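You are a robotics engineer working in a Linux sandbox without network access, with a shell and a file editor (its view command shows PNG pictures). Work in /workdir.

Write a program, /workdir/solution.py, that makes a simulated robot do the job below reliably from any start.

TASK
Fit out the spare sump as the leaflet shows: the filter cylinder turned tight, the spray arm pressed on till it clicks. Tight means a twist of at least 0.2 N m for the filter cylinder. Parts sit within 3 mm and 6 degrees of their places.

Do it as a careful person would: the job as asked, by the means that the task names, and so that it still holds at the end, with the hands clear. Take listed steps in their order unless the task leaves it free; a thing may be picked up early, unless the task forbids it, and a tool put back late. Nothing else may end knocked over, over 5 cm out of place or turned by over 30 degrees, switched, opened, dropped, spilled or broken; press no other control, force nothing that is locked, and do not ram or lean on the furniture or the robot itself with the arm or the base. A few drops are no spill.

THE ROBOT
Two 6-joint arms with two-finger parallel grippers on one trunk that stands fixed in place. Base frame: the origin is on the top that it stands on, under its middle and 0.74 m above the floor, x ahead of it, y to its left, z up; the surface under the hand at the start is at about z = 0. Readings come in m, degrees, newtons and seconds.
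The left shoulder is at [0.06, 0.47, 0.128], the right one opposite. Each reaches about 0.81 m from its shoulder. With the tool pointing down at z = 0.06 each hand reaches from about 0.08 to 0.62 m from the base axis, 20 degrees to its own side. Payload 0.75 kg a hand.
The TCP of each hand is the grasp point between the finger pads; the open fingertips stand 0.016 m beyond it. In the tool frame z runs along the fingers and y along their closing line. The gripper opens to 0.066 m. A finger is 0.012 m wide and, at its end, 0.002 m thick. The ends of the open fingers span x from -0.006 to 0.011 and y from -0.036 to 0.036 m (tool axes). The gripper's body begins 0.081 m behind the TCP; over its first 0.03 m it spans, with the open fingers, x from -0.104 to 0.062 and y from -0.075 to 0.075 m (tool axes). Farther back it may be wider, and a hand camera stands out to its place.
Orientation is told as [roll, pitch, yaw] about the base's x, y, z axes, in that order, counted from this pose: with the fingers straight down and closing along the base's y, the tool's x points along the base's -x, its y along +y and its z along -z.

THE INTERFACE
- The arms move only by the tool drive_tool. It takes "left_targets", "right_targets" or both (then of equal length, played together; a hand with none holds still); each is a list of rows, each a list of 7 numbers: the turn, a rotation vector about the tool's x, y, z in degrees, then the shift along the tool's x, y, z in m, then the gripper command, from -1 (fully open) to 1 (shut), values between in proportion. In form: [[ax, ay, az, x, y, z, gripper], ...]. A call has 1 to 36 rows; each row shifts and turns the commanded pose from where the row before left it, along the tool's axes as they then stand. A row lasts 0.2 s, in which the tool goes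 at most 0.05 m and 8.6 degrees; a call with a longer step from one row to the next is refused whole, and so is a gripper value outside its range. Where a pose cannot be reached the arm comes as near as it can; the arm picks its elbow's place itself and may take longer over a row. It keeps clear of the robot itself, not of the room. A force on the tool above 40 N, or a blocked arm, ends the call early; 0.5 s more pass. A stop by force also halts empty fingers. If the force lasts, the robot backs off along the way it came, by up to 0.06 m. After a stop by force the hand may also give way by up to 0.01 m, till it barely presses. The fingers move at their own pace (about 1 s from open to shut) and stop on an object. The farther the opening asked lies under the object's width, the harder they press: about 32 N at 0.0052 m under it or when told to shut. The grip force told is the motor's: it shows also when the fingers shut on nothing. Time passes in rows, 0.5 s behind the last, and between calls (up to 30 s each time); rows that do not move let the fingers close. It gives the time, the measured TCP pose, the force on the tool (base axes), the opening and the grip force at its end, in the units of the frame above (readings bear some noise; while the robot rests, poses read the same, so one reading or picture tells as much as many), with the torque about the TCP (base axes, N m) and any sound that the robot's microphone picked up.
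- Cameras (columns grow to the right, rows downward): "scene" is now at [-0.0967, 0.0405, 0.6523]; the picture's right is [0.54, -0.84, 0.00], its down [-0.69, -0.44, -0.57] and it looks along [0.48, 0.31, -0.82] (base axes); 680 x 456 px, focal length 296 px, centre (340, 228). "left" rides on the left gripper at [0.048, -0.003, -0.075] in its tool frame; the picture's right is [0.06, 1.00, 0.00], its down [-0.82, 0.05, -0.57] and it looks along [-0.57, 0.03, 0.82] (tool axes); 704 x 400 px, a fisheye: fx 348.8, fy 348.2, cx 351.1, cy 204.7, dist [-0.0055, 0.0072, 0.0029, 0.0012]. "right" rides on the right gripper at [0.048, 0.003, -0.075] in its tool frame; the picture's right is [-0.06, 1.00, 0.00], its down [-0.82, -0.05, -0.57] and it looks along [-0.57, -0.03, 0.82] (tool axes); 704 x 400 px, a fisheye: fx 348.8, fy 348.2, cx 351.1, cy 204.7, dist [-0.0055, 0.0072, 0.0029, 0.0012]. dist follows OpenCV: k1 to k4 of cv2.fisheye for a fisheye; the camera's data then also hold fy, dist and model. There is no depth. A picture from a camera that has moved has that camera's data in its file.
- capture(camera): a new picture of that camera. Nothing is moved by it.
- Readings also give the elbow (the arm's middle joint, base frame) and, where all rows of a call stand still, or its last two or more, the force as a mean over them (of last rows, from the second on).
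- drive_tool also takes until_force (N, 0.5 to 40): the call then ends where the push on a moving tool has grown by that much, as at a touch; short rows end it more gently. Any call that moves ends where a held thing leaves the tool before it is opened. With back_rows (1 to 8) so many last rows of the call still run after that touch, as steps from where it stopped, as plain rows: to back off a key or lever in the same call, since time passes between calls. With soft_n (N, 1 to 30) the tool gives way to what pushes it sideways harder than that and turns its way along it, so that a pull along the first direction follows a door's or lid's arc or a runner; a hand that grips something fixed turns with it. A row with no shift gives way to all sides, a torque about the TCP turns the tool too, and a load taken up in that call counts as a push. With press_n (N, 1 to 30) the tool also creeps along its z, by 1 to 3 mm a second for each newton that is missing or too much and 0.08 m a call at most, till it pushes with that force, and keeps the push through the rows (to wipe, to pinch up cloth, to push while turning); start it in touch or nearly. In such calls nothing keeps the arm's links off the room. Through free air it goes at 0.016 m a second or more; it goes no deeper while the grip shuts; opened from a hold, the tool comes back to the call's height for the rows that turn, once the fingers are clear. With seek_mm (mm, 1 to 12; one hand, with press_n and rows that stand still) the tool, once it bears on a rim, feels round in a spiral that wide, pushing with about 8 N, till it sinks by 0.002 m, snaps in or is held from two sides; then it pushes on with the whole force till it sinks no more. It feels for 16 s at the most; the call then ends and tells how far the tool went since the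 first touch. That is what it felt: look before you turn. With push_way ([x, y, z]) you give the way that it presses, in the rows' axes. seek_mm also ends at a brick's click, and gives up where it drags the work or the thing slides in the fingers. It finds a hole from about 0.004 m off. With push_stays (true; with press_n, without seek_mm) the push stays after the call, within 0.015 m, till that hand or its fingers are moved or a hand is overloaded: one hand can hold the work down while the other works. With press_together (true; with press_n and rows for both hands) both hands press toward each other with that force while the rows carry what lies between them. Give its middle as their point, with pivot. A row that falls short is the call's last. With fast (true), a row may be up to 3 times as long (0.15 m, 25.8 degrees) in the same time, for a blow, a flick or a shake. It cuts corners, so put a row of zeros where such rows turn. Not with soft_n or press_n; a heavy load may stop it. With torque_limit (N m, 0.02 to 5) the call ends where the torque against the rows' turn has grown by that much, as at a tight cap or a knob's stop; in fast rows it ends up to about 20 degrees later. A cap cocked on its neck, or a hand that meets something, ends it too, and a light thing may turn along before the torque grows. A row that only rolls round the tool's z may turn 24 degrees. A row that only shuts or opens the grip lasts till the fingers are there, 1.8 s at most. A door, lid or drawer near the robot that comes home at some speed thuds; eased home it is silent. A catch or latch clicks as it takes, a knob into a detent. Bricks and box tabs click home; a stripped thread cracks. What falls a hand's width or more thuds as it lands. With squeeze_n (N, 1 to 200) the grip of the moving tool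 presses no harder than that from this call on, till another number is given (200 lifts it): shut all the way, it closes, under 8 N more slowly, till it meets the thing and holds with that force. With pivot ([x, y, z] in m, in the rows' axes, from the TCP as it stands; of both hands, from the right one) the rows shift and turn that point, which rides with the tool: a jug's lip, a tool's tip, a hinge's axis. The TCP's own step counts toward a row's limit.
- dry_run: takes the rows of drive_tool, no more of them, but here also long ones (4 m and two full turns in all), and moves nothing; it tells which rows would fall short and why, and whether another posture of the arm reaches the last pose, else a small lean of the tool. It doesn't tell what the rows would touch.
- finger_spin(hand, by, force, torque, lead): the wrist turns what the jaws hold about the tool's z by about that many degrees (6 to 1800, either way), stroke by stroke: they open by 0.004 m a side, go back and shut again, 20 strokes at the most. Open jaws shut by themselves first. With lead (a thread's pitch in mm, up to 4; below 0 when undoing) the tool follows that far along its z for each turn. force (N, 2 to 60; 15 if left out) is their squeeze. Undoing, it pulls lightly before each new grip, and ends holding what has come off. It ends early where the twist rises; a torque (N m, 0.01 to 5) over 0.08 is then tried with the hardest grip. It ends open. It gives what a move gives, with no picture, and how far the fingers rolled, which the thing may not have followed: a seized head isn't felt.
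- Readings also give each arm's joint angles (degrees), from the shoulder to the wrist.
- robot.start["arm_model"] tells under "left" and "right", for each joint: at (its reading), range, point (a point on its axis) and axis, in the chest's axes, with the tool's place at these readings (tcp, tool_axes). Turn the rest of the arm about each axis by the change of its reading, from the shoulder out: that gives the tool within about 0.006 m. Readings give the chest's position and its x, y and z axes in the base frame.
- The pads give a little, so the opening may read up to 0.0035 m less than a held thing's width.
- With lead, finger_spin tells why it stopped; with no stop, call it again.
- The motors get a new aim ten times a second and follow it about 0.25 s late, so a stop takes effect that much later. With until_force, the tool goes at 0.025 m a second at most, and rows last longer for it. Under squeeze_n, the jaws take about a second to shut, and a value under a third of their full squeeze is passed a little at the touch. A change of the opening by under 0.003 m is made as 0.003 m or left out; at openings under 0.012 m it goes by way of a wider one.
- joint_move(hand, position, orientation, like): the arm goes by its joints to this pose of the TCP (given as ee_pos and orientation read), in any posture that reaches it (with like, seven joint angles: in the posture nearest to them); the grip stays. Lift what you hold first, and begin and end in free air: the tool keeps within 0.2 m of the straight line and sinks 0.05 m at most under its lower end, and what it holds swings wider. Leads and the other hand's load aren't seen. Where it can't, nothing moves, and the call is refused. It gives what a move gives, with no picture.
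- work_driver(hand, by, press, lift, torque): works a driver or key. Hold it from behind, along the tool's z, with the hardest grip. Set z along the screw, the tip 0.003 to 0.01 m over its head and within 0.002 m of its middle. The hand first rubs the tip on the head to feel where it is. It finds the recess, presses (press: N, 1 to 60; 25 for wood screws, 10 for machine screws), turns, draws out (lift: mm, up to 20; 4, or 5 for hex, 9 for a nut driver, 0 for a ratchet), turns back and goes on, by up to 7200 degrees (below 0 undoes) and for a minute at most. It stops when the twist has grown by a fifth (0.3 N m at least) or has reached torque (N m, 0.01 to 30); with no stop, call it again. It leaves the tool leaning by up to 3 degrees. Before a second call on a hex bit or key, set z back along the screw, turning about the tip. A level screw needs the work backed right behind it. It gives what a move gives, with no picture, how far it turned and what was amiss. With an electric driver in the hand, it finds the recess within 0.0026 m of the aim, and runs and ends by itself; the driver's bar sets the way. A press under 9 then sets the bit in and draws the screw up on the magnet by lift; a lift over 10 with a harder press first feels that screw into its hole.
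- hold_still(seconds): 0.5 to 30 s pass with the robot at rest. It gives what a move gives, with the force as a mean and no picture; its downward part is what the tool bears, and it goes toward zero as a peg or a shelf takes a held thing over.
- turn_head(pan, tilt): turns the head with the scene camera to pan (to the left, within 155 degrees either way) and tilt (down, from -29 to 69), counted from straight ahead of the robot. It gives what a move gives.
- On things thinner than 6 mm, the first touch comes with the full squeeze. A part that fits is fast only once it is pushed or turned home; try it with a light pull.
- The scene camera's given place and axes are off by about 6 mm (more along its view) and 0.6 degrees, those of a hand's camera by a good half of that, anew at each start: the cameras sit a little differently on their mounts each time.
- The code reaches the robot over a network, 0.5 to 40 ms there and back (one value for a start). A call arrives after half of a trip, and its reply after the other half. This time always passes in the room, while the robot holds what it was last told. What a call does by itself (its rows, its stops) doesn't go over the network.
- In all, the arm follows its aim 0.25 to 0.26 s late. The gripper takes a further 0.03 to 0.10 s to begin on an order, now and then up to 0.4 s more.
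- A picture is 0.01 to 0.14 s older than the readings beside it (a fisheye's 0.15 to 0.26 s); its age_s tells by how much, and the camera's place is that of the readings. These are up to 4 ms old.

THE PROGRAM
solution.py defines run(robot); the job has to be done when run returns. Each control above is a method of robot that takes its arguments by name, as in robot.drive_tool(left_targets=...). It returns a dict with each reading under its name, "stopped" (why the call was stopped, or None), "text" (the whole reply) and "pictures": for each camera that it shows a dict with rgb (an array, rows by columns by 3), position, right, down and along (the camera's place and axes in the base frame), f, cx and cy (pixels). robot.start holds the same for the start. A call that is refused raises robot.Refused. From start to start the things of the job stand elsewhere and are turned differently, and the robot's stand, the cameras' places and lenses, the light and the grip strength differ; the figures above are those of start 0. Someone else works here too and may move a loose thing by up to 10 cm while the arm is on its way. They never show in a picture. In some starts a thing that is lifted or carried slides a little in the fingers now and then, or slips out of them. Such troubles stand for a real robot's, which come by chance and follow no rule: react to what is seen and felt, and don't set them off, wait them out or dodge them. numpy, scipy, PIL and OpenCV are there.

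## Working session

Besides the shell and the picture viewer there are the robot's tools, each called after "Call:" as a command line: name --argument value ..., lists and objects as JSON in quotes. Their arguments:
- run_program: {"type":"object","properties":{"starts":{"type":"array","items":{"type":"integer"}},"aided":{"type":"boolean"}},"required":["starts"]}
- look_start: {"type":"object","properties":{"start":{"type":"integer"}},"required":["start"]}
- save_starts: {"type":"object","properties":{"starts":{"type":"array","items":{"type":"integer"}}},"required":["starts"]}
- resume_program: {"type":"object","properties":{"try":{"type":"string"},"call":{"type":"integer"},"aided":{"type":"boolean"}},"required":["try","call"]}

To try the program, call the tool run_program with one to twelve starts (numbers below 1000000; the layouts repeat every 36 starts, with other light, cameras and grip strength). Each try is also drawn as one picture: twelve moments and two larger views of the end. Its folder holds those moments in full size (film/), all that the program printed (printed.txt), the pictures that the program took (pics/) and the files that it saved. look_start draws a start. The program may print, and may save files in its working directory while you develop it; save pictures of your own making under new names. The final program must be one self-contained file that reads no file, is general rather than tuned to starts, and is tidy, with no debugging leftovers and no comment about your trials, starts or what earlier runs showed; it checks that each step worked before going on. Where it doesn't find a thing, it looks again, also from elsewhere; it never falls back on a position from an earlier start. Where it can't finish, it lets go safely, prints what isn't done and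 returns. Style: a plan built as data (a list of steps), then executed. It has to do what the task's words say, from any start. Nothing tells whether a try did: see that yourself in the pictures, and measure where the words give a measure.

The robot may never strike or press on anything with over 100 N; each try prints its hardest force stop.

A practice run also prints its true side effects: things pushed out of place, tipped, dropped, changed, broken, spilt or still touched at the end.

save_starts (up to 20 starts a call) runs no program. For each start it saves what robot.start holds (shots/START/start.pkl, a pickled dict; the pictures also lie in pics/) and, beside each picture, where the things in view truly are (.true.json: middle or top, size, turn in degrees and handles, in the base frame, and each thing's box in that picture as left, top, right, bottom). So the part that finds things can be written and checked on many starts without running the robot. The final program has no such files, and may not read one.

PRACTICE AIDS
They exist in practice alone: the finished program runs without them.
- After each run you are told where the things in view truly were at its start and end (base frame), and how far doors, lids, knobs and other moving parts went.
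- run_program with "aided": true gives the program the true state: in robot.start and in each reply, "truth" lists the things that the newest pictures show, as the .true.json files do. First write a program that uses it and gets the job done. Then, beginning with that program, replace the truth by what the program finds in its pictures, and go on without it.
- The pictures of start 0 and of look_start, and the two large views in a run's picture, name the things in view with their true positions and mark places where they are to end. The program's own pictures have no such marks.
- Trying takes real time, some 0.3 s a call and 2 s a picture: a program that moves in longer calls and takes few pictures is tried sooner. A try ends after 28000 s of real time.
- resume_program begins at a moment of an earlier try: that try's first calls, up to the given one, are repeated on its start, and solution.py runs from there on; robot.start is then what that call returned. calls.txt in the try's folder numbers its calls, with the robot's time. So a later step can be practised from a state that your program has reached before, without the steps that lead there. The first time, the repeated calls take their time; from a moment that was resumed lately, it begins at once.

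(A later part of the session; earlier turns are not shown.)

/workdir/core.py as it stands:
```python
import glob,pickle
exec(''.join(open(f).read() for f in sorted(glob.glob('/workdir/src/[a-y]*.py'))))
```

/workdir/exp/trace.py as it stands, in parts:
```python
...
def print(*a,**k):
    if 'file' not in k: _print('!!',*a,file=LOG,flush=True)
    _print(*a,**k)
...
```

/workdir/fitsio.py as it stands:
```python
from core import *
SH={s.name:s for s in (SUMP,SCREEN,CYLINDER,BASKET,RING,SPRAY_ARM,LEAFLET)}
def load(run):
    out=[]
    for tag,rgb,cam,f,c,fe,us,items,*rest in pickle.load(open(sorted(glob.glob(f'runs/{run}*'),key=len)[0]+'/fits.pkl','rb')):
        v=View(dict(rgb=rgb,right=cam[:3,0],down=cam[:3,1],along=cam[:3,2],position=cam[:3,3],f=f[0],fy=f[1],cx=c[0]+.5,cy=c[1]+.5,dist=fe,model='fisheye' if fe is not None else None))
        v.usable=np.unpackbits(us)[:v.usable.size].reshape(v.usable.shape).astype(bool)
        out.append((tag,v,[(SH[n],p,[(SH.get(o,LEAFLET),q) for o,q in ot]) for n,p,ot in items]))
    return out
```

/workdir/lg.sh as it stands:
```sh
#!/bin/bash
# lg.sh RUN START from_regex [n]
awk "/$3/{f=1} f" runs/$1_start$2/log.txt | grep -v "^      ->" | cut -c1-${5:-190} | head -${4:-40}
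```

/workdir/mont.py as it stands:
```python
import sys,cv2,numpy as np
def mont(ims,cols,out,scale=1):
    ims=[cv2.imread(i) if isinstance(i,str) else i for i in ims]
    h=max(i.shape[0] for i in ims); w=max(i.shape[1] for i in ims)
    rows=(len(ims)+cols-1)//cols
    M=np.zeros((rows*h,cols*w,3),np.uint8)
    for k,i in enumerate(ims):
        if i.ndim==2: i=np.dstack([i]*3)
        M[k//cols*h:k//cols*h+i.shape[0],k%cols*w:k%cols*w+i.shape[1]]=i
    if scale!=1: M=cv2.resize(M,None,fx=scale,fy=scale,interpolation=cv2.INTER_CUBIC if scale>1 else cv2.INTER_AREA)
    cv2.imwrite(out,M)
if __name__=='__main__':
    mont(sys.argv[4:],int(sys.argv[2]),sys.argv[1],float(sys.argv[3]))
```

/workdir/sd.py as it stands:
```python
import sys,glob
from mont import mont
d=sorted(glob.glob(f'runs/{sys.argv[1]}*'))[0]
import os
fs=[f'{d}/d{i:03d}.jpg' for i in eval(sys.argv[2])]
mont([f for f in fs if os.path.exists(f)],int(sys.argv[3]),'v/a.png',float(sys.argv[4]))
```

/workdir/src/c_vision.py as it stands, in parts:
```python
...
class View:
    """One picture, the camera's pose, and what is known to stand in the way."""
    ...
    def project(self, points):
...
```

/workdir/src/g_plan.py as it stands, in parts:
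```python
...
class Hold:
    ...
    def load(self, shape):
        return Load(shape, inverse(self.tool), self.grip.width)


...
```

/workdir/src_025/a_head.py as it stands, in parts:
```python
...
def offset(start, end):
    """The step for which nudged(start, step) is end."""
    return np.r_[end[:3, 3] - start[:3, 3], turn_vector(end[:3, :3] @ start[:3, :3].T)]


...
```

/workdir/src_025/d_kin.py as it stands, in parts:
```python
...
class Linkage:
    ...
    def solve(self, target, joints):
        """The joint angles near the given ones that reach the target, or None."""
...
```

Call:
run_program --starts '[34,0,3,6,9,2]' --aided true

```text
start 34: the program ran to its end; ended at 329 s after 171 calls; force stops 0; side effects: none; picture: runs/027_start34/film.png
truly, at the start (base frame, m): flat filter screen middle [0.336, 0.431, 0.011], turned 34.0 degrees; bearing ring middle [0.153, 0.041, 0.006], turned 131.0 degrees; strainer basket middle [0.365, -0.069, 0.028], turned 16.0 degrees; short spray arm middle [0.351, 0.08, 0.013], turned 0.0 degrees; filter cylinder middle [0.506, -0.028, 0.034], turned -110.0 degrees; thumb nut middle [0.26, -0.359, 0.124], turned -90.0 degrees; pump housing middle [0.246, -0.305, 0.111], turned -90.0 degrees; new impeller middle [0.26, -0.305, 0.099], turned -90.0 degrees; thumb nut middle [0.26, -0.251, 0.124], turned -90.0 degrees; scaled impeller middle [0.245, -0.45, 0.012], turned -70.0 degrees; leaflet middle [0.616, 0.251, 0.133], turned -90.0 degrees; leaflet middle [0.514, -0.305, 0.133], turned -90.0 degrees; green handwheel middle [0.32, 0.622, 0.008], turned -56.0 degrees; blue handwheel middle [0.406, 0.622, 0.008], turned -90.0 degrees
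truly, at the end (base frame, m): flat filter screen middle [0.32, 0.236, 0.083], turned -90.0 degrees; bearing ring middle [0.153, 0.041, 0.006], turned 131.0 degrees; strainer basket middle [0.365, -0.069, 0.028], turned 16.0 degrees; short spray arm middle [0.351, 0.08, 0.013], turned 0.0 degrees; filter cylinder middle [0.472, -0.003, 0.028], turned -25.0 degrees; thumb nut middle [0.26, -0.359, 0.124], turned -90.0 degrees; scaled impeller middle [0.245, -0.45, 0.012], turned -70.0 degrees; pump housing middle [0.246, -0.305, 0.111], turned -90.0 degrees; thumb nut middle [0.26, -0.251, 0.124], turned -90.0 degrees; leaflet middle [0.534, -0.311, 0.133], turned -95.0 degrees
Trouble as I try to lay the flat filter screen into the sump: the flat filter screen was let go.
Trouble as I try to set the filter cylinder into the bore: the filter cylinder isn't where it was.
Trouble as I try to set the filter cylinder into the bore: the filter cylinder was let go.
Trouble as I try to set the filter cylinder into the bore: the filter cylinder is nowhere to be seen.
Trouble as I try to set the filter cylinder into the bore: the filter cylinder is nowhere to be seen.
Trouble as I try to set the filter cylinder into the bore: the filter cylinder is nowhere to be seen.
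Trouble as I try to set the filter cylinder into the bore: the filter cylinder is nowhere to be seen.
Trouble as I try to set the filter cylinder into the bore: the filter cylinder is nowhere to be seen.
Not done: set the filter cylinder into the bore; turn the filter cylinder tight; set the strainer basket into the cylinder; put the bearing ring over the spindle; put the spray arm on the spindle; press the spray arm on till it clicks; take the hands clear.

start 0: the program ran to its end; ended at 179 s after 119 calls; force stops 0; side effects: none; picture: runs/027_start0/film.png
truly, at the start (base frame, m): flat filter screen middle [0.365, 0.446, 0.011], turned -46.0 degrees; bearing ring middle [0.476, 0.161, 0.006], turned 89.0 degrees; strainer basket middle [0.378, -0.022, 0.028], turned -45.0 degrees; short spray arm middle [0.37, 0.082, 0.013], turned 2.0 degrees; filter cylinder middle [0.479, -0.026, 0.034], turned 172.0 degrees; thumb nut middle [0.26, -0.251, 0.124], turned -90.0 degrees; scrap tray middle [0.26, -0.137, 0.013], turned -92.0 degrees; pump housing middle [0.246, -0.305, 0.111], turned -90.0 degrees; leaflet middle [0.619, 0.235, 0.133], turned -90.0 degrees; thumb nut middle [0.26, -0.359, 0.124], turned -90.0 degrees; leaflet middle [0.514, -0.305, 0.133], turned -90.0 degrees; green handwheel middle [0.32, 0.622, 0.008], turned -56.0 degrees; blue handwheel middle [0.406, 0.622, 0.008], turned -90.0 degrees; red handwheel middle [0.492, 0.622, 0.008], turned -73.0 degrees
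truly, at the end (base frame, m): flat filter screen middle [0.32, 0.234, 0.083], turned -90.0 degrees; bearing ring middle [0.476, 0.161, 0.006], turned 89.0 degrees; strainer basket middle [0.369, -0.027, 0.028], turned -39.0 degrees; short spray arm middle [0.37, 0.082, 0.013], turned 2.0 degrees; filter cylinder middle [0.406, 0.027, 0.028], turned 8.0 degrees; thumb nut middle [0.26, -0.359, 0.124], turned -90.0 degrees; scaled impeller middle [0.245, -0.45, 0.012], turned -70.0 degrees; green handwheel middle [0.32, 0.622, 0.008], turned -56.0 degrees; pump housing middle [0.246, -0.305, 0.111], turned -90.0 degrees; chrome cover middle [0.305, 0.707, 0.011], turned 90.0 degrees; blue handwheel middle [0.406, 0.622, 0.008], turned -90.0 degrees; thumb nut middle [0.26, -0.251, 0.124], turned -90.0 degrees; chrome cover middle [0.385, 0.71, 0.011], turned 90.0 degrees; red handwheel middle [0.492, 0.622, 0.008], turned -73.0 degrees; chrome cover middle [0.465, 0.707, 0.011], turned 90.0 degrees; leaflet middle [0.514, -0.305, 0.133], turned -90.0 degrees
Trouble as I try to lay the flat filter screen into the sump: the flat filter screen was let go.
Trouble as I try to set the filter cylinder into the bore: the left arm can't reach that far.
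Trouble as I try to set the filter cylinder into the bore: the left arm can't reach that far.
Trouble as I try to set the filter cylinder into the bore: the left arm can't reach that far.
Trouble as I try to set the filter cylinder into the bore: the left arm can't reach that far.
Trouble as I try to set the filter cylinder into the bore: the left arm can't reach that far.
Trouble as I try to set the filter cylinder into the bore: the left arm can't reach that far.
Trouble as I try to set the filter cylinder into the bore: the left arm can't reach that far.
Not done: set the filter cylinder into the bore; turn the filter cylinder tight; set the strainer basket into the cylinder; put the bearing ring over the spindle; put the spray arm on the spindle; press the spray arm on till it clicks; take the hands clear.

start 3: the program ran to its end; ended at 321 s after 168 calls; force stops 0; side effects: none; picture: runs/027_start3/film.png
truly, at the start (base frame, m): flat filter screen middle [0.372, 0.447, 0.011], turned 175.0 degrees; bearing ring middle [0.355, -0.15, 0.006], turned -166.0 degrees; strainer basket middle [0.339, -0.016, 0.028], turned 159.0 degrees; short spray arm middle [0.322, 0.076, 0.013], turned 5.0 degrees; filter cylinder middle [0.428, -0.01, 0.034], turned -87.0 degrees; thumb nut middle [0.26, -0.251, 0.124], turned -90.0 degrees; scrap tray middle [0.26, -0.137, 0.013], turned -92.0 degrees; pump housing middle [0.246, -0.305, 0.111], turned -90.0 degrees; thumb nut middle [0.26, -0.359, 0.124], turned -90.0 degrees; leaflet middle [0.514, -0.305, 0.133], turned -90.0 degrees; leaflet middle [0.613, 0.209, 0.133], turned -90.0 degrees
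truly, at the end (base frame, m): flat filter screen middle [0.32, 0.236, 0.083], turned -91.0 degrees; bearing ring middle [0.355, -0.15, 0.006], turned -166.0 degrees; strainer basket middle [0.339, -0.016, 0.028], turned 159.0 degrees; short spray arm middle [0.321, 0.083, 0.013], turned 8.0 degrees; filter cylinder middle [0.39, -0.075, 0.034], turned 130.0 degrees; thumb nut middle [0.26, -0.359, 0.124], turned -90.0 degrees; scaled impeller middle [0.245, -0.45, 0.012], turned -70.0 degrees; pump housing middle [0.246, -0.305, 0.111], turned -90.0 degrees; thumb nut middle [0.26, -0.251, 0.124], turned -90.0 degrees; leaflet middle [0.514, -0.305, 0.133], turned -90.0 degrees
Trouble as I try to lay the flat filter screen into the sump: the flat filter screen was let go.
Trouble as I try to set the filter cylinder into the bore: the filter cylinder was let go.
Trouble as I try to set the filter cylinder into the bore: the filter cylinder is nowhere to be seen.
Trouble as I try to set the filter cylinder into the bore: the filter cylinder is nowhere to be seen.
Trouble as I try to set the filter cylinder into the bore: the filter cylinder is nowhere to be seen.
Trouble as I try to set the filter cylinder into the bore: the filter cylinder is nowhere to be seen.
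Trouble as I try to set the filter cylinder into the bore: the filter cylinder is nowhere to be seen.
Trouble as I try to set the filter cylinder into the bore: the filter cylinder is nowhere to be seen.
Not done: set the filter cylinder into the bore; turn the filter cylinder tight; set the strainer basket into the cylinder; put the bearing ring over the spindle; put the spray arm on the spindle; press the spray arm on till it clicks; take the hands clear.

start 6: the program ran to its end; ended at 407 s after 216 calls; force stops 0; side effects: none; picture: runs/027_start6/film.png
truly, at the start (base frame, m): flat filter screen middle [0.197, 0.176, 0.011], turned -86.0 degrees; bearing ring middle [0.519, -0.326, 0.006], turned 106.0 degrees; strainer basket middle [0.366, -0.386, 0.028], turned -108.0 degrees; short spray arm middle [0.29, -0.248, 0.013], turned 6.0 degrees; filter cylinder middle [0.449, -0.144, 0.034], turned 122.0 degrees; chrome cover middle [0.385, 0.41, 0.011], turned 90.0 degrees; thumb nut middle [0.26, -0.551, 0.124], turned -90.0 degrees; chrome cover middle [0.465, 0.407, 0.011], turned 90.0 degrees; chrome cover middle [0.305, 0.407, 0.011], turned 90.0 degrees; blue handwheel middle [0.406, 0.322, 0.008], turned -90.0 degrees; leaflet middle [0.514, -0.605, 0.133], turned -90.0 degrees; green handwheel middle [0.32, 0.322, 0.008], turned -56.0 degrees; scrap tray middle [0.26, -0.437, 0.013], turned -92.0 degrees; pump housing middle [0.246, -0.605, 0.111], turned -90.0 degrees; red handwheel middle [0.492, 0.322, 0.008], turned -73.0 degrees; stem cap middle [0.24, 0.565, 0.008], turned 90.0 degrees
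truly, at the end (base frame, m): flat filter screen middle [0.32, -0.065, 0.083], turned -90.0 degrees; bearing ring middle [0.519, -0.326, 0.006], turned 106.0 degrees; strainer basket middle [0.366, -0.386, 0.028], turned -108.0 degrees; short spray arm middle [0.29, -0.248, 0.013], turned 6.0 degrees; filter cylinder middle [0.481, -0.248, 0.034], turned -108.0 degrees; thumb nut middle [0.26, -0.551, 0.124], turned -90.0 degrees; pump housing middle [0.246, -0.605, 0.111], turned -90.0 degrees; thumb nut middle [0.26, -0.659, 0.124], turned -90.0 degrees; new impeller middle [0.26, -0.605, 0.099], turned -90.0 degrees; stem cap middle [0.24, 0.565, 0.008], turned 90.0 degrees; scrap tray middle [0.26, -0.437, 0.013], turned -92.0 degrees; chrome cover middle [0.305, 0.407, 0.011], turned 90.0 degrees; chrome cover middle [0.385, 0.41, 0.011], turned 90.0 degrees; leaflet middle [0.514, -0.605, 0.133], turned -90.0 degrees; scaled impeller middle [0.245, -0.75, 0.012], turned -70.0 degrees; green handwheel middle [0.32, 0.322, 0.008], turned -56.0 degrees
Trouble as I try to lay the flat filter screen into the sump: the flat filter screen was let go.
Trouble as I try to set the filter cylinder into the bore: the filter cylinder was let go.
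Trouble as I try to set the filter cylinder into the bore: the filter cylinder is nowhere to be seen.
Trouble as I try to set the filter cylinder into the bore: the filter cylinder is nowhere to be seen.
Trouble as I try to set the filter cylinder into the bore: the filter cylinder is nowhere to be seen.
Trouble as I try to set the filter cylinder into the bore: the filter cylinder is nowhere to be seen.
Trouble as I try to set the filter cylinder into the bore: the filter cylinder is nowhere to be seen.
Trouble as I try to set the filter cylinder into the bore: the filter cylinder is nowhere to be seen.
Not done: set the filter cylinder into the bore; turn the filter cylinder tight; set the strainer basket into the cylinder; put the bearing ring over the spindle; put the spray arm on the spindle; press the spray arm on till it clicks; take the hands clear.

start 9: the program ran to its end; ended at 417 s after 218 calls; force stops 0; side effects: none; picture: runs/027_start9/film.png
truly, at the start (base frame, m): flat filter screen middle [0.343, 0.13, 0.011], turned -38.0 degrees; bearing ring middle [0.106, -0.219, 0.006], turned 105.0 degrees; strainer basket middle [0.448, -0.308, 0.028], turned 18.0 degrees; short spray arm middle [0.36, -0.223, 0.013], turned -1.0 degrees; filter cylinder middle [0.457, -0.138, 0.034], turned 61.0 degrees; thumb nut middle [0.26, -0.551, 0.124], turned -90.0 degrees; chrome cover middle [0.385, 0.41, 0.011], turned 90.0 degrees; chrome cover middle [0.465, 0.407, 0.011], turned 90.0 degrees; chrome cover middle [0.305, 0.407, 0.011], turned 90.0 degrees; scrap tray middle [0.26, -0.437, 0.013], turned -92.0 degrees; blue handwheel middle [0.406, 0.322, 0.008], turned -90.0 degrees; green handwheel middle [0.32, 0.322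, 0.008], turned -56.0 degrees; red handwheel middle [0.492, 0.322, 0.008], turned -73.0 degrees; pump housing middle [0.246, -0.605, 0.111], turned -90.0 degrees; stem cap middle [0.24, 0.565, 0.008], turned 90.0 degrees; leaflet middle [0.618, 0.625, 0.133], turned -90.0 degrees
truly, at the end (base frame, m): flat filter screen middle [0.32, -0.065, 0.083], turned -90.0 degrees; bearing ring middle [0.106, -0.219, 0.006], turned 105.0 degrees; strainer basket middle [0.448, -0.308, 0.028], turned 18.0 degrees; short spray arm middle [0.36, -0.223, 0.013], turned -1.0 degrees; filter cylinder middle [0.457, -0.066, 0.028], turned 3.0 degrees; thumb nut middle [0.26, -0.551, 0.124], turned -90.0 degrees; pump housing middle [0.246, -0.605, 0.111], turned -90.0 degrees; thumb nut middle [0.26, -0.659, 0.124], turned -90.0 degrees; new impeller middle [0.26, -0.605, 0.099], turned -90.0 degrees; scrap tray middle [0.26, -0.437, 0.013], turned -92.0 degrees; chrome cover middle [0.305, 0.407, 0.011], turned 90.0 degrees; chrome cover middle [0.385, 0.41, 0.011], turned 90.0 degrees; leaflet middle [0.514, -0.605, 0.133], turned -90.0 degrees; scaled impeller middle [0.245, -0.75, 0.012], turned -70.0 degrees; green handwheel middle [0.32, 0.322, 0.008], turned -56.0 degrees; chrome cover middle [0.465, 0.407, 0.011], turned 90.0 degrees
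Trouble as I try to lay the flat filter screen into the sump: the flat filter screen was let go.
Trouble as I try to set the filter cylinder into the bore: the filter cylinder isn't where it was.
Trouble as I try to set the filter cylinder into the bore: the filter cylinder was let go.
Trouble as I try to set the filter cylinder into the bore: the filter cylinder is nowhere to be seen.
Trouble as I try to set the filter cylinder into the bore: the filter cylinder is nowhere to be seen.
Trouble as I try to set the filter cylinder into the bore: the filter cylinder is nowhere to be seen.
Trouble as I try to set the filter cylinder into the bore: the filter cylinder is nowhere to be seen.
Trouble as I try to set the filter cylinder into the bore: the filter cylinder is nowhere to be seen.
Not done: set the filter cylinder into the bore; turn the filter cylinder tight; set the strainer basket into the cylinder; put the bearing ring over the spindle; put the spray arm on the spindle; press the spray arm on till it clicks; take the hands clear.

start 2: the program ran to its end; ended at 469 s after 262 calls; force stops 0; side effects: none; picture: runs/027_start2/film.png
truly, at the start (base frame, m): flat filter screen middle [0.289, 0.066, 0.011], turned 171.0 degrees; bearing ring middle [0.275, -0.395, 0.006], turned -15.0 degrees; strainer basket middle [0.365, -0.492, 0.028], turned -73.0 degrees; short spray arm middle [0.36, -0.323, 0.013], turned -1.0 degrees; filter cylinder middle [0.45, -0.415, 0.034], turned -75.0 degrees; thumb nut middle [0.26, -0.651, 0.124], turned -90.0 degrees; leaflet middle [0.618, 0.525, 0.133], turned -90.0 degrees; scrap tray middle [0.26, -0.537, 0.013], turned -92.0 degrees; chrome cover middle [0.385, 0.31, 0.011], turned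 90.0 degrees; stem cap middle [0.24, 0.465, 0.008], turned 90.0 degrees; chrome cover middle [0.465, 0.307, 0.011], turned 90.0 degrees; pump housing middle [0.247, -0.705, 0.111], turned -90.0 degrees; chrome cover middle [0.305, 0.307, 0.011], turned 90.0 degrees; thumb nut middle [0.26, -0.759, 0.124], turned -90.0 degrees; blue handwheel middle [0.406, 0.222, 0.008], turned -90.0 degrees; green handwheel middle [0.32, 0.222, 0.008], turned -56.0 degrees
truly, at the end (base frame, m): flat filter screen middle [0.32, -0.164, 0.083], turned -90.0 degrees; bearing ring middle [0.275, -0.395, 0.006], turned -15.0 degrees; strainer basket middle [0.361, -0.511, 0.028], turned -81.0 degrees; short spray arm middle [0.36, -0.323, 0.013], turned -1.0 degrees; filter cylinder middle [0.394, -0.376, 0.028], turned -58.0 degrees; thumb nut middle [0.26, -0.651, 0.124], turned -90.0 degrees; pump housing middle [0.247, -0.705, 0.111], turned -90.0 degrees; thumb nut middle [0.26, -0.759, 0.124], turned -90.0 degrees; scrap tray middle [0.26, -0.537, 0.013], turned -92.0 degrees; stem cap middle [0.24, 0.465, 0.008], turned 90.0 degrees; leaflet middle [0.514, -0.705, 0.133], turned -90.0 degrees; chrome cover middle [0.305, 0.307, 0.011], turned 90.0 degrees; chrome cover middle [0.385, 0.31, 0.011], turned 90.0 degrees; leaflet middle [0.618, 0.525, 0.133], turned -90.0 degrees; scaled impeller middle [0.245, -0.85, 0.012], turned -70.0 degrees; chrome cover middle [0.465, 0.307, 0.011], turned 90.0 degrees
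Trouble as I try to lay the flat filter screen into the sump: the flat filter screen was let go.
Trouble as I try to lay the flat filter screen into the sump: the flat filter screen catches on the spindle.
Trouble as I try to lay the flat filter screen into the sump: the flat filter screen catches on the spindle.
Trouble as I try to set the filter cylinder into the bore: the filter cylinder was let go.
Trouble as I try to set the filter cylinder into the bore: the filter cylinder is nowhere to be seen.
Trouble as I try to set the filter cylinder into the bore: the filter cylinder is nowhere to be seen.
Trouble as I try to set the filter cylinder into the bore: the filter cylinder is nowhere to be seen.
Trouble as I try to set the filter cylinder into the bore: the filter cylinder is nowhere to be seen.
Trouble as I try to set the filter cylinder into the bore: the filter cylinder is nowhere to be seen.
Trouble as I try to set the filter cylinder into the bore: the filter cylinder is nowhere to be seen.
Not done: set the filter cylinder into the bore; turn the filter cylinder tight; set the strainer basket into the cylinder; put the bearing ring over the spindle; put the spray arm on the spindle; press the spray arm on till it clicks; take the hands clear.
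```

```bash
cd /workdir && grep -h "DROP\|LANDED" runs/027_*/log.txt | cut -c1-200; ./lg.sh 027 0 "fit filter cyl" 42 200
```

```text
DROP flat filter screen from [338.2 456.1 190.7] z[-0.4  0.2] yaw-172.1
LANDED flat filter screen (39, [0.366, 0.446, 0.011], -46.0, 0) now 39 found [364.  444.3   0. ] z[0. 0.] yaw-42.0
DROP flat filter screen from [277.8  -0.  198.8] z[7.3 9.7] yaw51.9
LANDED flat filter screen (43, [0.267, 0.024, 0.017], 171.0, 4) now 43 found [261.2  34.8  -0. ] z[0. 0.] yaw168.0
DROP filter cylinder from [ 430.4 -343.3  171.6] z[0.8 0.1] yaw-97.3
LANDED filter cylinder (211, [0.394, -0.376, 0.028], -58.0, 86) now 211 found None
DROP flat filter screen from [424.1 448.1 208.3] z[-0.6 -0.2] yaw115.8
LANDED flat filter screen (40, [0.38, 0.447, 0.011], 175.0, 0) now 40 found [392. 456.   0.] z[0. 0.] yaw174.0
DROP filter cylinder from [370.8  80.9 209.9] z[ 17.2 -10.4] yaw-30.2
LANDED filter cylinder (117, [0.39, -0.075, 0.034], 130.0, 180) now 117 found None
DROP flat filter screen from [312.6 406.  206.1] z[-0.5  0.1] yaw63.5
LANDED flat filter screen (35, [0.344, 0.429, 0.011], 34.0, 0) now 35 found [348.6 428.    0. ] z[0. 0.] yaw36.0
DROP filter cylinder from [441.4  57.  105.3] z[28. 15.] yaw-149.3
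LANDED filter cylinder (129, [0.472, -0.003, 0.028], -25.0, 86) now 129 found None
DROP flat filter screen from [189.  195.3  71.5] z[-0.2  0.4] yaw-119.7
LANDED flat filter screen (46, [0.177, 0.164, 0.011], -107.0, 0) now 46 found [176. 168.   0.] z[0. 0.] yaw-108.0
DROP filter cylinder from [ 458.3 -153.   206.8] z[-0.9 -0.6] yaw4.2
LANDED filter cylinder (165, [0.481, -0.248, 0.034], -108.0, 180) now 165 found None
DROP flat filter screen from [245.1 238.7 110.7] z[-0.4  0.4] yaw-118.1
LANDED flat filter screen (40, [0.261, 0.212, 0.011], -38.0, 0) now 40 found [256.  219.1   0. ] z[0. 0.] yaw-30.0
DROP filter cylinder from [440.4 -98.4 218.2] z[5.8 0.6] yaw-4.8
LANDED filter cylinder (176, [0.457, -0.066, 0.028], 3.0, 86) now 176 found None
== #91 33s fit filter cylinder
 #91 HOLD filter cylinder left direct=True w0.056 z0.059 yaw150 tilt-20 cost2.3 at [470.4 -27.2   0. ] z[0. 0.] yaw0.0
  #91 route left n36 to [456.  27. 159.] worst 0.1
     arrived [5.  0.9 0.1 0.3 0.3 0.4] F [-5.1  7.2 -1.5]
    d19 #94 cylinder 0.94 n167 [ 0.1 -1.  -1.  -0.3  0.2  0.4]  T([0.479, -0.026, 0.034], 172.0, 0)
== #94 34s take filter cylinder
  #94 route left n2 to [441.  -5. 159.] worst 0.0
     arrived [-1.4 -2.1 -0.1  0.2  0.1 -0.3] F [-5.2  7.7 -2.2]
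    d20 #97 cylinder 0.93 n190 [ 0.6 -0.8 -0.7  0.1  0.1 -0. ]  T([0.479, -0.026, 0.034], 172.0, 0)
    d21 #100 cylinder 1.00 n220 [ 0.3  0.3  0.1 -0.1  0.1  0. ]  T([0.479, -0.026, 0.034], 172.0, 0)
    d22 #103 cylinder 1.00 n220 [ 0.  -0.1  0.2 -0.   0.2 -0. ]  T([0.479, -0.026, 0.034], 172.0, 0)
   #110 settle(7) [-0.2 -0.   0.8 -0.3 -0.3 -0. ]
   #112 settle(0) [ 1.3  0.6 -0.1  0.4  0.2 -0.1]
   #113 open 0.0 0.057 F [ 0.3 -2.   2.5] [0.06 0.05 0.06] [474.8 -23.4  65.8] z[17.  -9.9] yaw-30.1
    d23 #115 cylinder 0.95 n192 [-0.1 -0.   0.4  0.1  0.  -0.4]  T([0.48, -0.026, 0.034], 173.0, 0)
!! Trouble as I try to set the filter cylinder into the bore: the left arm can't reach that far.
== #115 35s recover
!! Trouble as I try to set the filter cylinder into the bore: the left arm can't reach that far.
== #115 35s recover
!! Trouble as I try to set the filter cylinder into the bore: the left arm can't reach that far.
== #115 35s recover
!! Trouble as I try to set the filter cylinder into the bore: the left arm can't reach that far.
== #115 35s recover
!! Trouble as I try to set the filter cylinder into the bore: the left arm can't reach that far.
== #115 35s recover
!! Trouble as I try to set the filter cylinder into the bore: the left arm can't reach that far.
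== #115 35s recover
!! Trouble as I try to set the filter cylinder into the bore: the left arm can't reach that far.
   #116 lower 66>10 True 66:9 F [ 3.4 -4.8  8.7] off [ 0.1 -0.1] foot 0.4  T([0.48, -0.026, 0.034], 172.0, 0)
   #117 open 0.066 0.066 F [ 1.6 -4.   1.3] [0.09 0.03 0.01] [473.5 -21.1  56.9] z[16.6 -9.4] yaw-30.4
  #117 route left n42 to [260. 540. 300.] worst 0.0
     arrived [-6.   3.2  0.3 -2.2 -1.2  0. ] F [2.2 1.2 2. ]
!! Not done: set the filter cylinder into the bore; turn the filter cylinder tight; set the strainer basket into the cylinder; put the bearing ring over the spindle; put the spray arm on the spindle; 
```

```bash
cd /workdir && ./lg.sh 027 34 "fit filter cyl" 46 200 | grep -v "^    d\|settle"; ./lg.sh 027 2 "LANDED flat" 60 200 | grep -v "settle" | grep -A14 "set_in" | head -40
```

```text
== #85 34s fit filter cylinder
 #85 HOLD filter cylinder left direct=False w0.056 z0.059 yaw-45 tilt30 cost2.7 at [507.4 -27.    0. ] z[0. 0.] yaw0.0
  #85 route left n31 to [471.   9. 154.] worst 0.0
     arrived [ 1.1 -1.2  5.9  0.3 -0.   0.3] F [ 1.7 -1.8  0.9]
== #88 35s take filter cylinder
!! Trouble as I try to set the filter cylinder into the bore: the filter cylinder isn't where it was.
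== #91 35s recover
   #92 open 0.066 0.066 F [-4.7  4.8  0.1] [0.08 0.02 0.04] [492.8 -10.5  96.3] z[ 19.4 -19.4] yaw134.8
== #93 35s fit filter cylinder
  #93 route left n29 to [260. 540. 300.] worst 0.0
     arrived [-4.   2.   0.5 -1.5 -1.4 -0.1] F [2.7 0.3 2.2]
 #97 SURVEY [('leaf', 426, -303, 0), ('leaf', 530, 250, 0), ('sump', 334, 234, -90), ('scre', 334, 234, -90), ('arm', 364, 80, 0), ('cyli', 570, -37, 0), ('bask', 377, -68, 19), ('ring', 166, 38, 0)]
 #97 HOLD filter cylinder right direct=False w0.056 z0.059 yaw0 tilt38 cost38.1 at [569.9 -36.8   0. ] z[0. 0.] yaw0.0
  #97 route right n31 to [482. -37. 127.] worst 0.1
     arrived [-0.6 -3.4 -8.7 -1.4  0.7 -0.1] F [-3.8 -5.8 -1. ]
== #100 43s take filter cylinder
  #100 route right n2 to [497. -41. 146.] worst 0.1
     arrived [-0.3 -1.  -2.3 -0.   0.2 -0.3] F [-3.8 -4.4 -2.4]
   #118 open 0.0 0.0571 F [-6.6 -6.8  0.6] [-0.07 -0.1  -0.07] [557.1 -38.5  65.9] z[35.2  0. ] yaw179.8
== #121 44s put_down
 SPOT [120. 140.   0.] z[0. 0.] yaw90.0
  #121 route right n20 to [120. 137. 105.] worst 3.0
DROP filter cylinder from [441.4  57.  105.3] z[28. 15.] yaw-149.3
!! Trouble as I try to set the filter cylinder into the bore: the filter cylinder was let go.
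== #123 45s recover
   #124 open 0.066 0.066 F [ 3.5  5.9 -0.6] [ 0.    0.   -0.06] [441.3  57.  105.5] z[28. 15.] yaw-149.3
== #125 45s fit filter cylinder
  #125 route right n33 to [ 260. -540.  300.] worst 0.0
     arrived [-2.1 -2.8 -1.3  1.9 -1.4  0.1] F [2.6 0.1 2. ]
 #129 SURVEY [('leaf', 521, 246, 0), ('leaf', 435, -308, -2), ('sump', 324, 231, -90), ('scre', 324, 231, -90), ('arm', 352, 76, 0), ('bask', 365, -71, 19), ('ring', 158, 37, 0)]
LANDED filter cylinder (129, [0.472, -0.003, 0.028], -25.0, 86) now 129 found None
 #132 SURVEY [('leaf', 521, 246, 0), ('leaf', 441, -311, -2), ('sump', 324, 231, -90), ('scre', 324, 231, -90), ('arm', 353, 76, 0), ('bask', 365, -74, 9), ('ring', 158, 36, 0)]
 #135 SURVEY [('leaf', 438, -308, -2), ('leaf', 520, 247, 0), ('sump', 324, 231, -90), ('scre', 324, 231, -90), ('arm', 352, 77, 0), ('bask', 365, -68, 19), ('ring', 158, 39, 0)]
!! Trouble as I try to set the filter cylinder into the bore: the filter cylinder is nowhere to be seen.
== #135 65s recover
== #135 65s fit filter cylinder
 #138 SURVEY [('leaf', 521, 246, 0), ('leaf', 438, -308, -2), ('sump', 324, 231, -90), ('scre', 324, 231, -90), ('arm', 353, 76, 0), ('bask', 365, -71, 19), ('ring', 158, 37, 0)]
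== #59 31s set_in
  #59 route right n38 to [ 309. -109.  190.] worst 1.0
     arrived [ 1.6  1.3  3.6  1.  -0.  -0. ] F [0.3 0.5 1.9]
    d11 #63 r screen 0.81 n135 [ 0.1 -0.   0.  -0.   0.  -0. ]  T([0.32, -0.163, 0.185], -90.0, 1)
    load slide [ 0.1  0.  -0.1 -0.  -0.   0. ] gap 0.0448
    d12 #63 sump 0.82 n23 [ 3.3  4.8 -2.4  0.8 -0.3  0.1] 
    d13 #66 r screen 0.78 n130 [-0.1  0.   0.  -0.  -0.1 -0.2]  T([0.321, -0.162, 0.165], -90.0, 1)
    load slide [-0.1  0.  -0.   0.   0.1  0.2] gap 0.0448
    d14 #66 sump 0.61 n25 [ 1.7  3.  -2.5  0.6 -0.7  0.3] 
   #74 lower 169>106 True 150:0 145:2 137:2 134:3 131:7 F [-1.3 -2.6  6.6] off [ 0.1 -1.4] foot 111.2  T([0.32, -0.163, 0.124], -90.0, 1)
!! Trouble as I try to lay the flat filter screen into the sump: the flat filter screen catches on the spindle.
== #74 33s recover
== #75 33s put_down
 SPOT [ 100. -220.    0.] z[0. 0.] yaw-90.0
  #75 route right n19 to [  98. -179.   60.] worst 0.0
--
== #107 43s set_in
  #107 route right n16 to [ 307. -108.  190.] worst 0.0
     arrived [ 0.3 -2.2 -0.3  0.   0.7 -0.4] F [-3.7 -3.2 -3.4]
    d20 #110 r screen 0.79 n129 [-0.1 -0.   0.1  0.  -0.2 -0.3]  T([0.32, -0.166, 0.182], -91.0, 1)
    load slide [-0.1  0.  -0.1  0.1  0.2  0.3] gap 0.0448
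    d21 #110 sump 0.69 n27 [ 1.   2.2 -1.6  0.2 -0.5  0.2] 
    d22 #113 r screen 0.77 n129 [-0.4 -0.   0.2  0.1 -0.3 -0.8]  T([0.321, -0.159, 0.167], -89.0, 1)
    load slide [-0.3  0.1 -0.2  0.1  0.3  0.8] gap 0.0448
    d23 #113 sump 0.56 n27 [ 1.   2.4 -0.9  0.4 -0.3  0.1] 
   #120 lower 170>108 True 162:-1 152:1 145:1 140:1 135:10 F [-0.4  2.   9.8] off [-1.8  0.9] foot 115.0  T([0.319, -0.161, 0.127], -89.0, 1)
!! Trouble as I try to lay the flat filter screen into the sump: the flat filter screen catches on the spindle.
== #120 45s recover
== #121 45s put_down
 SPOT [ 100. -220.    0.] z[0. 0.] yaw-90.0
```

```bash
cd /workdir && python3 sd.py 027_start2 "[12,14,21,23]" 2 1.0; python3 - <<'E'
import pickle,numpy as np
s=pickle.load(open('/workdir/shots/0/start.pkl','rb'))
print(np.round(s['arm_model']['left']['range']).tolist())
E
grep -h "sump [01]\.[0-9]* n[0-9]* " runs/026_*/log.txt runs/025_*/log.txt | awk '{n=substr($5,2)+0; if (n<36) print}' | sed 's/.*sump//' | python3 -c "
import sys,re,numpy as np
R=[]
for l in sys.stdin:
    a=l.replace('[',' ').replace(']',' ').replace('n','').split(); R.append([float(x) for x in a[:8]])
R=np.array(R); d=np.linalg.norm(R[:,2:4],axis=1)
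for lo,hi in ((0,.45),(.45,.6),(.6,.75),(.75,.9),(.9,1.1)):
    m=(R[:,0]>lo)&(R[:,0]<=hi)&(R[:,1]>=20); print(lo,hi,m.sum(),np.sort(d[m])[::-1][:8].round(1), np.median(d[m]).round(1) if m.any() else '')
print((R[:,1]<20).sum())"
```

```text
[[-175.0, 175.0], [-104.0, 70.0], [0.0, 0.0], [2.0, 178.0], [-175.0, 175.0], [-105.0, 126.0], [-175.0, 175.0]]
0 0.45 0 [] 
0.45 0.6 7 [1.5 1.4 1.3 1.1 1.1 0.8 0.5] 1.1
0.6 0.75 3 [1.  0.9 0.7] 0.9
0.75 0.9 6 [1.6 1.3 0.9 0.8 0.4 0.4] 0.9
0.9 1.1 25 [1.4 1.3 1.2 1.1 1.1 1.  0.9 0.8] 0.5
9
```

View /workdir/v/a.png

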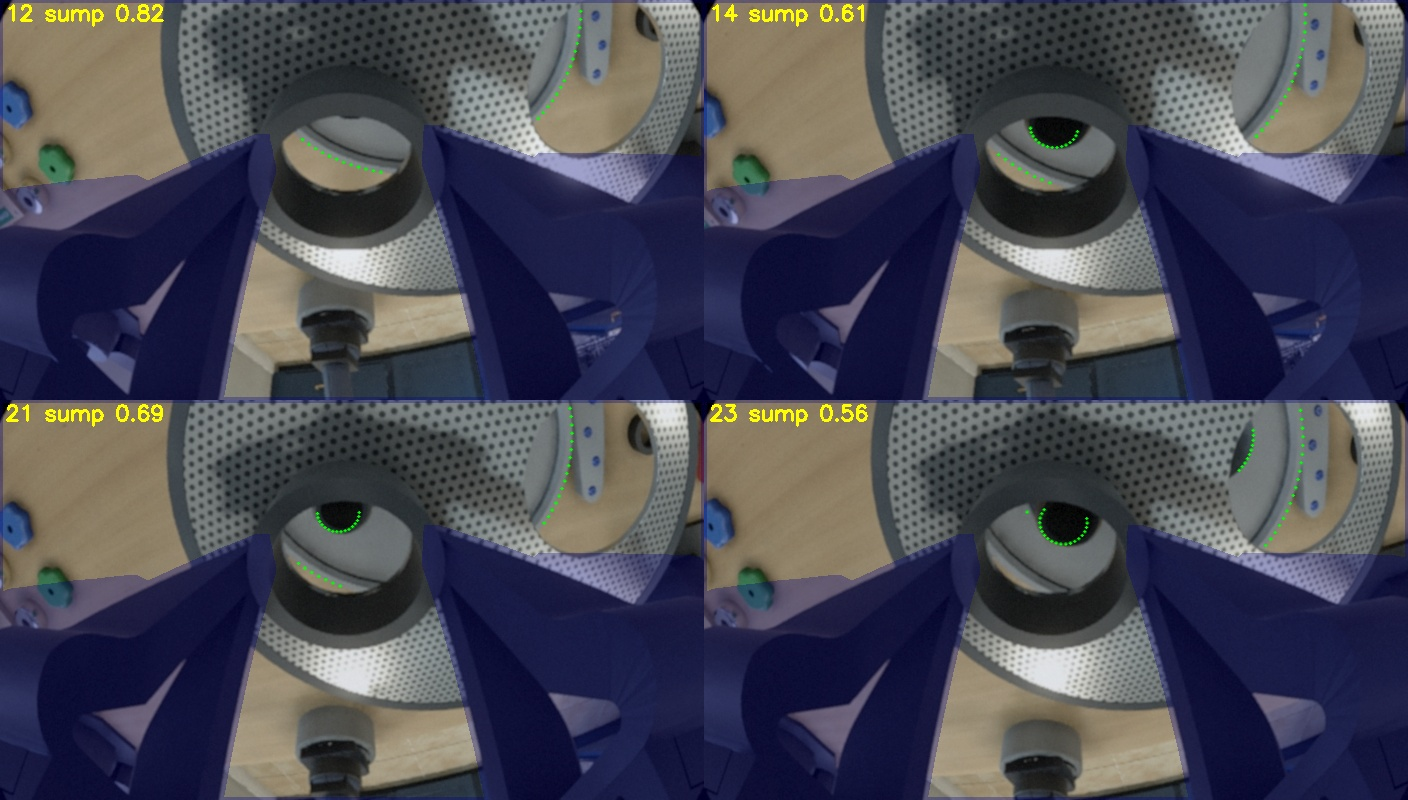

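```bash
cd /workdir && export OMP_NUM_THREADS=1 && cat > t33.py <<'E'
from core import *
import re
ims=[]
for s,c in ((34,(.472,-.003,.028)),(3,(.39,-.075,.034)),(6,(.481,-.248,.034)),(9,(.457,-.066,.028)),(2,(.394,-.376,.028))):
    fs=sorted(glob.glob(f'runs/027_start{s}/scene*.pkl'),key=lambda f:int(re.findall(r'\d+',f)[-1]))
    p=pickle.load(open(fs[-3],'rb')); v=View(p); u,w=v.project(np.array(c)).round().astype(int)
    ims.append(cv2.resize(p['rgb'][w-28:w+28,u-28:u+28,::-1],None,fx=5,fy=5,interpolation=cv2.INTER_CUBIC))
row=np.hstack(ims)
a=cv2.imread('runs/027_start34/d021.jpg'); 
from fitsio import load
F=load('027_start34'); k=[i for i,f in enumerate(F) if 'cylinder' in f[0]]
b=np.hstack([F[i][1].rgb[:,:700,::-1].astype(np.uint8) for i in (k[-4],k[-2])])
cv2.imwrite('v/a.png',np.vstack([row,b]))
E
python3 t33.py
```

```text
(no output)
```

View /workdir/v/a.png

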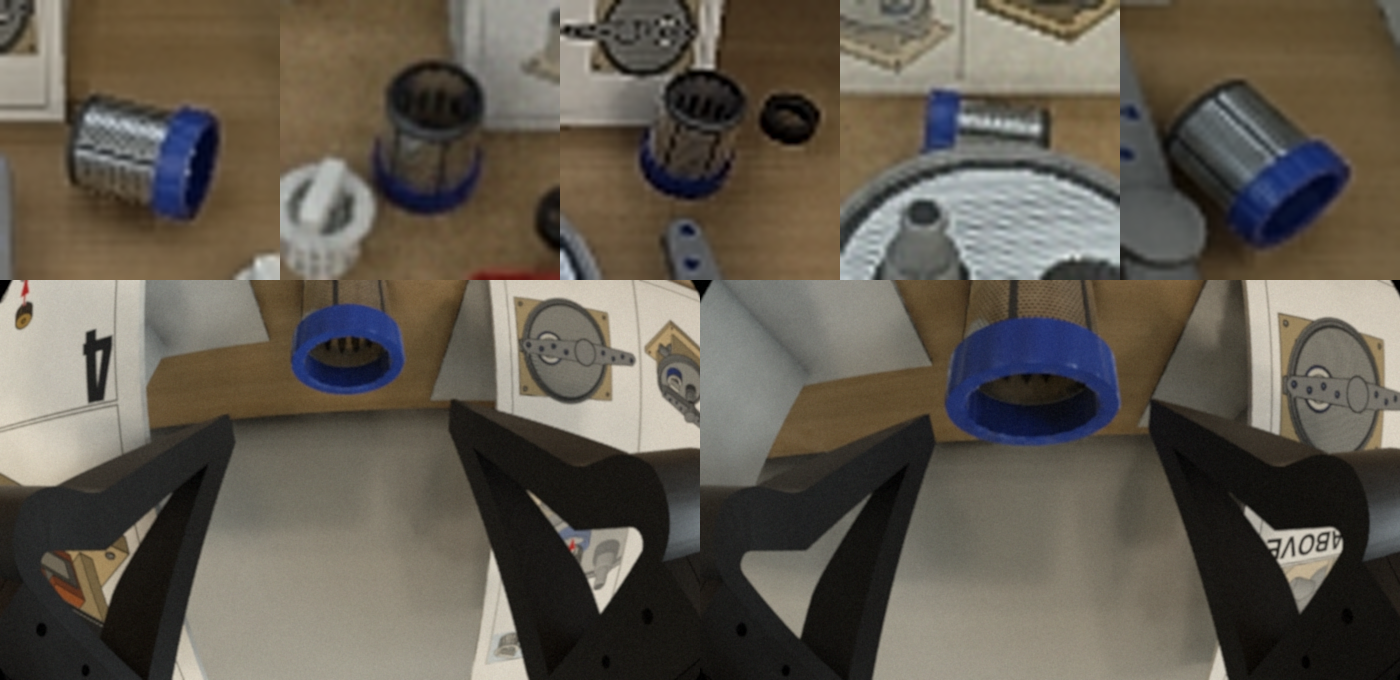

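```bash
cd /workdir && export OMP_NUM_THREADS=1 && cat > t34.py <<'E'
from core import *
np.set_printoptions(suppress=True,linewidth=200); U=np.array([1e3,1e3,1e3,57.3,57.3,57.3])
out=[]
for run in sorted(glob.glob('runs/02[567]_*')):
    for i,f in enumerate(pickle.load(open(run+'/fits.pkl','rb'))):
        name,p,_=f[7][0]; exp,doubt=f[8]
        if exp is None or float(f[0][-4:])<.45: continue
        sd=np.sqrt(np.diag(doubt))
        kind='sump' if name=='sump' else 'loose' if sd[5]>.25 else None
        if kind: d=offset(exp,p); out.append((kind,d@np.linalg.solve(doubt,d),run[5:],i,f[0],(d*U).round(1),(sd*U).round(1)))
for kind in ('loose','sump'):
    o=sorted([x for x in out if x[0]==kind],key=lambda x:-x[1]); print(kind,len(o),np.percentile([x[1] for x in o],[50,90,99]).round(1))
    for x in o[:12]: print('  %.1f'%x[1],*x[2:])
E
python3 t34.py
```

```text
loose 592 [0.4 2.3 9.5]
  85.4 027_start2 7 flat filter screen 0.97 [-0.8 -2.3  5.8 -3.4  0.   0.1] [21.  20.3  1.5  0.4  0.4 17.2]
  76.4 027_start2 8 flat filter screen 0.95 [-1.4 -3.9  5.1 -3.3 -0.1 -0.2] [20.9 20.2  1.4  0.4  0.4 17.2]
  55.7 027_start2 9 flat filter screen 0.98 [-0.4 -3.2  4.1 -2.9 -0.   0. ] [20.8 20.2  1.4  0.4  0.4 17.2]
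  13.5 026_start25 22 filter cylinder 0.95 [-2.5  1.6 -4.7 -0.3  0.5  0.8] [20.2 20.7  1.4  0.4  0.4 17.2]
  11.7 026_start25 46 bearing ring 0.99 [-0.6  0.   5.3 -0.3  0.2  0.5] [20.2 20.1  1.6  0.4  0.4 17.2]
  10.5 026_start25 23 filter cylinder 0.98 [-1.8  1.2 -4.  -0.2  0.6  0.7] [20.2 20.7  1.4  0.4  0.4 17.2]
  9.4 027_start6 26 filter cylinder 0.97 [-1.7 -1.1 -4.   0.1  0.4 -0.2] [20.5 20.7  1.4  0.4  0.4 17.2]
  8.4 026_start25 24 filter cylinder 0.97 [-1.3  0.4 -3.6 -0.   0.5  0.1] [20.2 20.6  1.4  0.4  0.4 17.2]
  7.7 026_start25 47 bearing ring 0.97 [-0.8 -1.   3.9 -0.2  0.2  0.4] [20.1 20.1  1.4  0.4  0.4 17.2]
  6.6 027_start6 27 filter cylinder 0.99 [-1.6  0.1 -3.1 -0.   0.5 -0. ] [20.4 20.6  1.4  0.4  0.4 17.2]
  6.4 026_start31 31 strainer basket 0.74 [ 2.1 -0.5 -0.3 -0.7 -0.7 -0.1] [20.7 20.6  1.4  0.4  0.4 17.2]
  6.3 026_start20 39 bearing ring 0.97 [-0.9 -0.7  3.2 -0.1  0.3 -0. ] [20.4 20.1  1.3  0.4  0.4 17.2]
sump 503 [0.5 4.1 8.5]
  11.8 027_start0 17 sump 0.77 [-1.5 -1.1  2.  -0.5  0.5  1.2] [1.9 1.9 1.4 0.4 0.4 0.5]
  11.1 026_start29 15 sump 0.77 [-0.5  0.9 -0.4  0.3  0.5  1.3] [2.  2.  1.4 0.4 0.4 0.4]
  9.4 026_start14 15 sump 0.67 [-0.2  0.1 -0.2 -0.5 -0.7  0.6] [2.3 2.2 1.4 0.4 0.4 0.5]
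  8.8 027_start2 34 sump 0.61 [ 0.1  0.1 -1.7  1.   0.3 -0.1] [1.6 1.6 1.4 0.4 0.4 0.4]
  8.6 027_start6 0 sump 0.99 [-29.4 -12.    3.6   1.    5.6   3.8] [24.8 23.6 12.6  2.6  2.6  5.5]
  8.5 027_start2 12 sump 0.82 [ 3.3  4.8 -2.4  0.8 -0.3  0.1] [2.3 2.1 1.4 0.5 0.4 0.5]
  8.4 025_start8 15 sump 0.76 [ 0.1  0.  -0.5  0.1  0.3  1.3] [2.  2.  1.5 0.4 0.4 0.5]
  8.4 026_start25 15 sump 0.83 [ 0.1 -1.6 -0.7 -0.8 -0.6  0.3] [2.3 2.2 1.4 0.4 0.4 0.5]
  8.3 027_start2 14 sump 0.61 [ 1.7  3.  -2.5  0.6 -0.7  0.3] [2.1 1.9 1.4 0.4 0.4 0.5]
  8.0 026_start24 0 sump 0.98 [-23.9   5.5   0.5   2.5   5.9  -0.9] [24.8 23.5 12.4  2.6  2.6  5.5]
  7.9 025_start8 0 sump 0.96 [ 18.6 -19.5  -2.6   1.9  -4.3  -2.6] [24.9 23.5 12.5  2.6  2.6  5.5]
  7.7 027_start9 18 sump 0.79 [ 0.4  0.8  0.7 -0.4 -0.7  0.6] [2.3 2.2 1.4 0.4 0.4 0.5]
```

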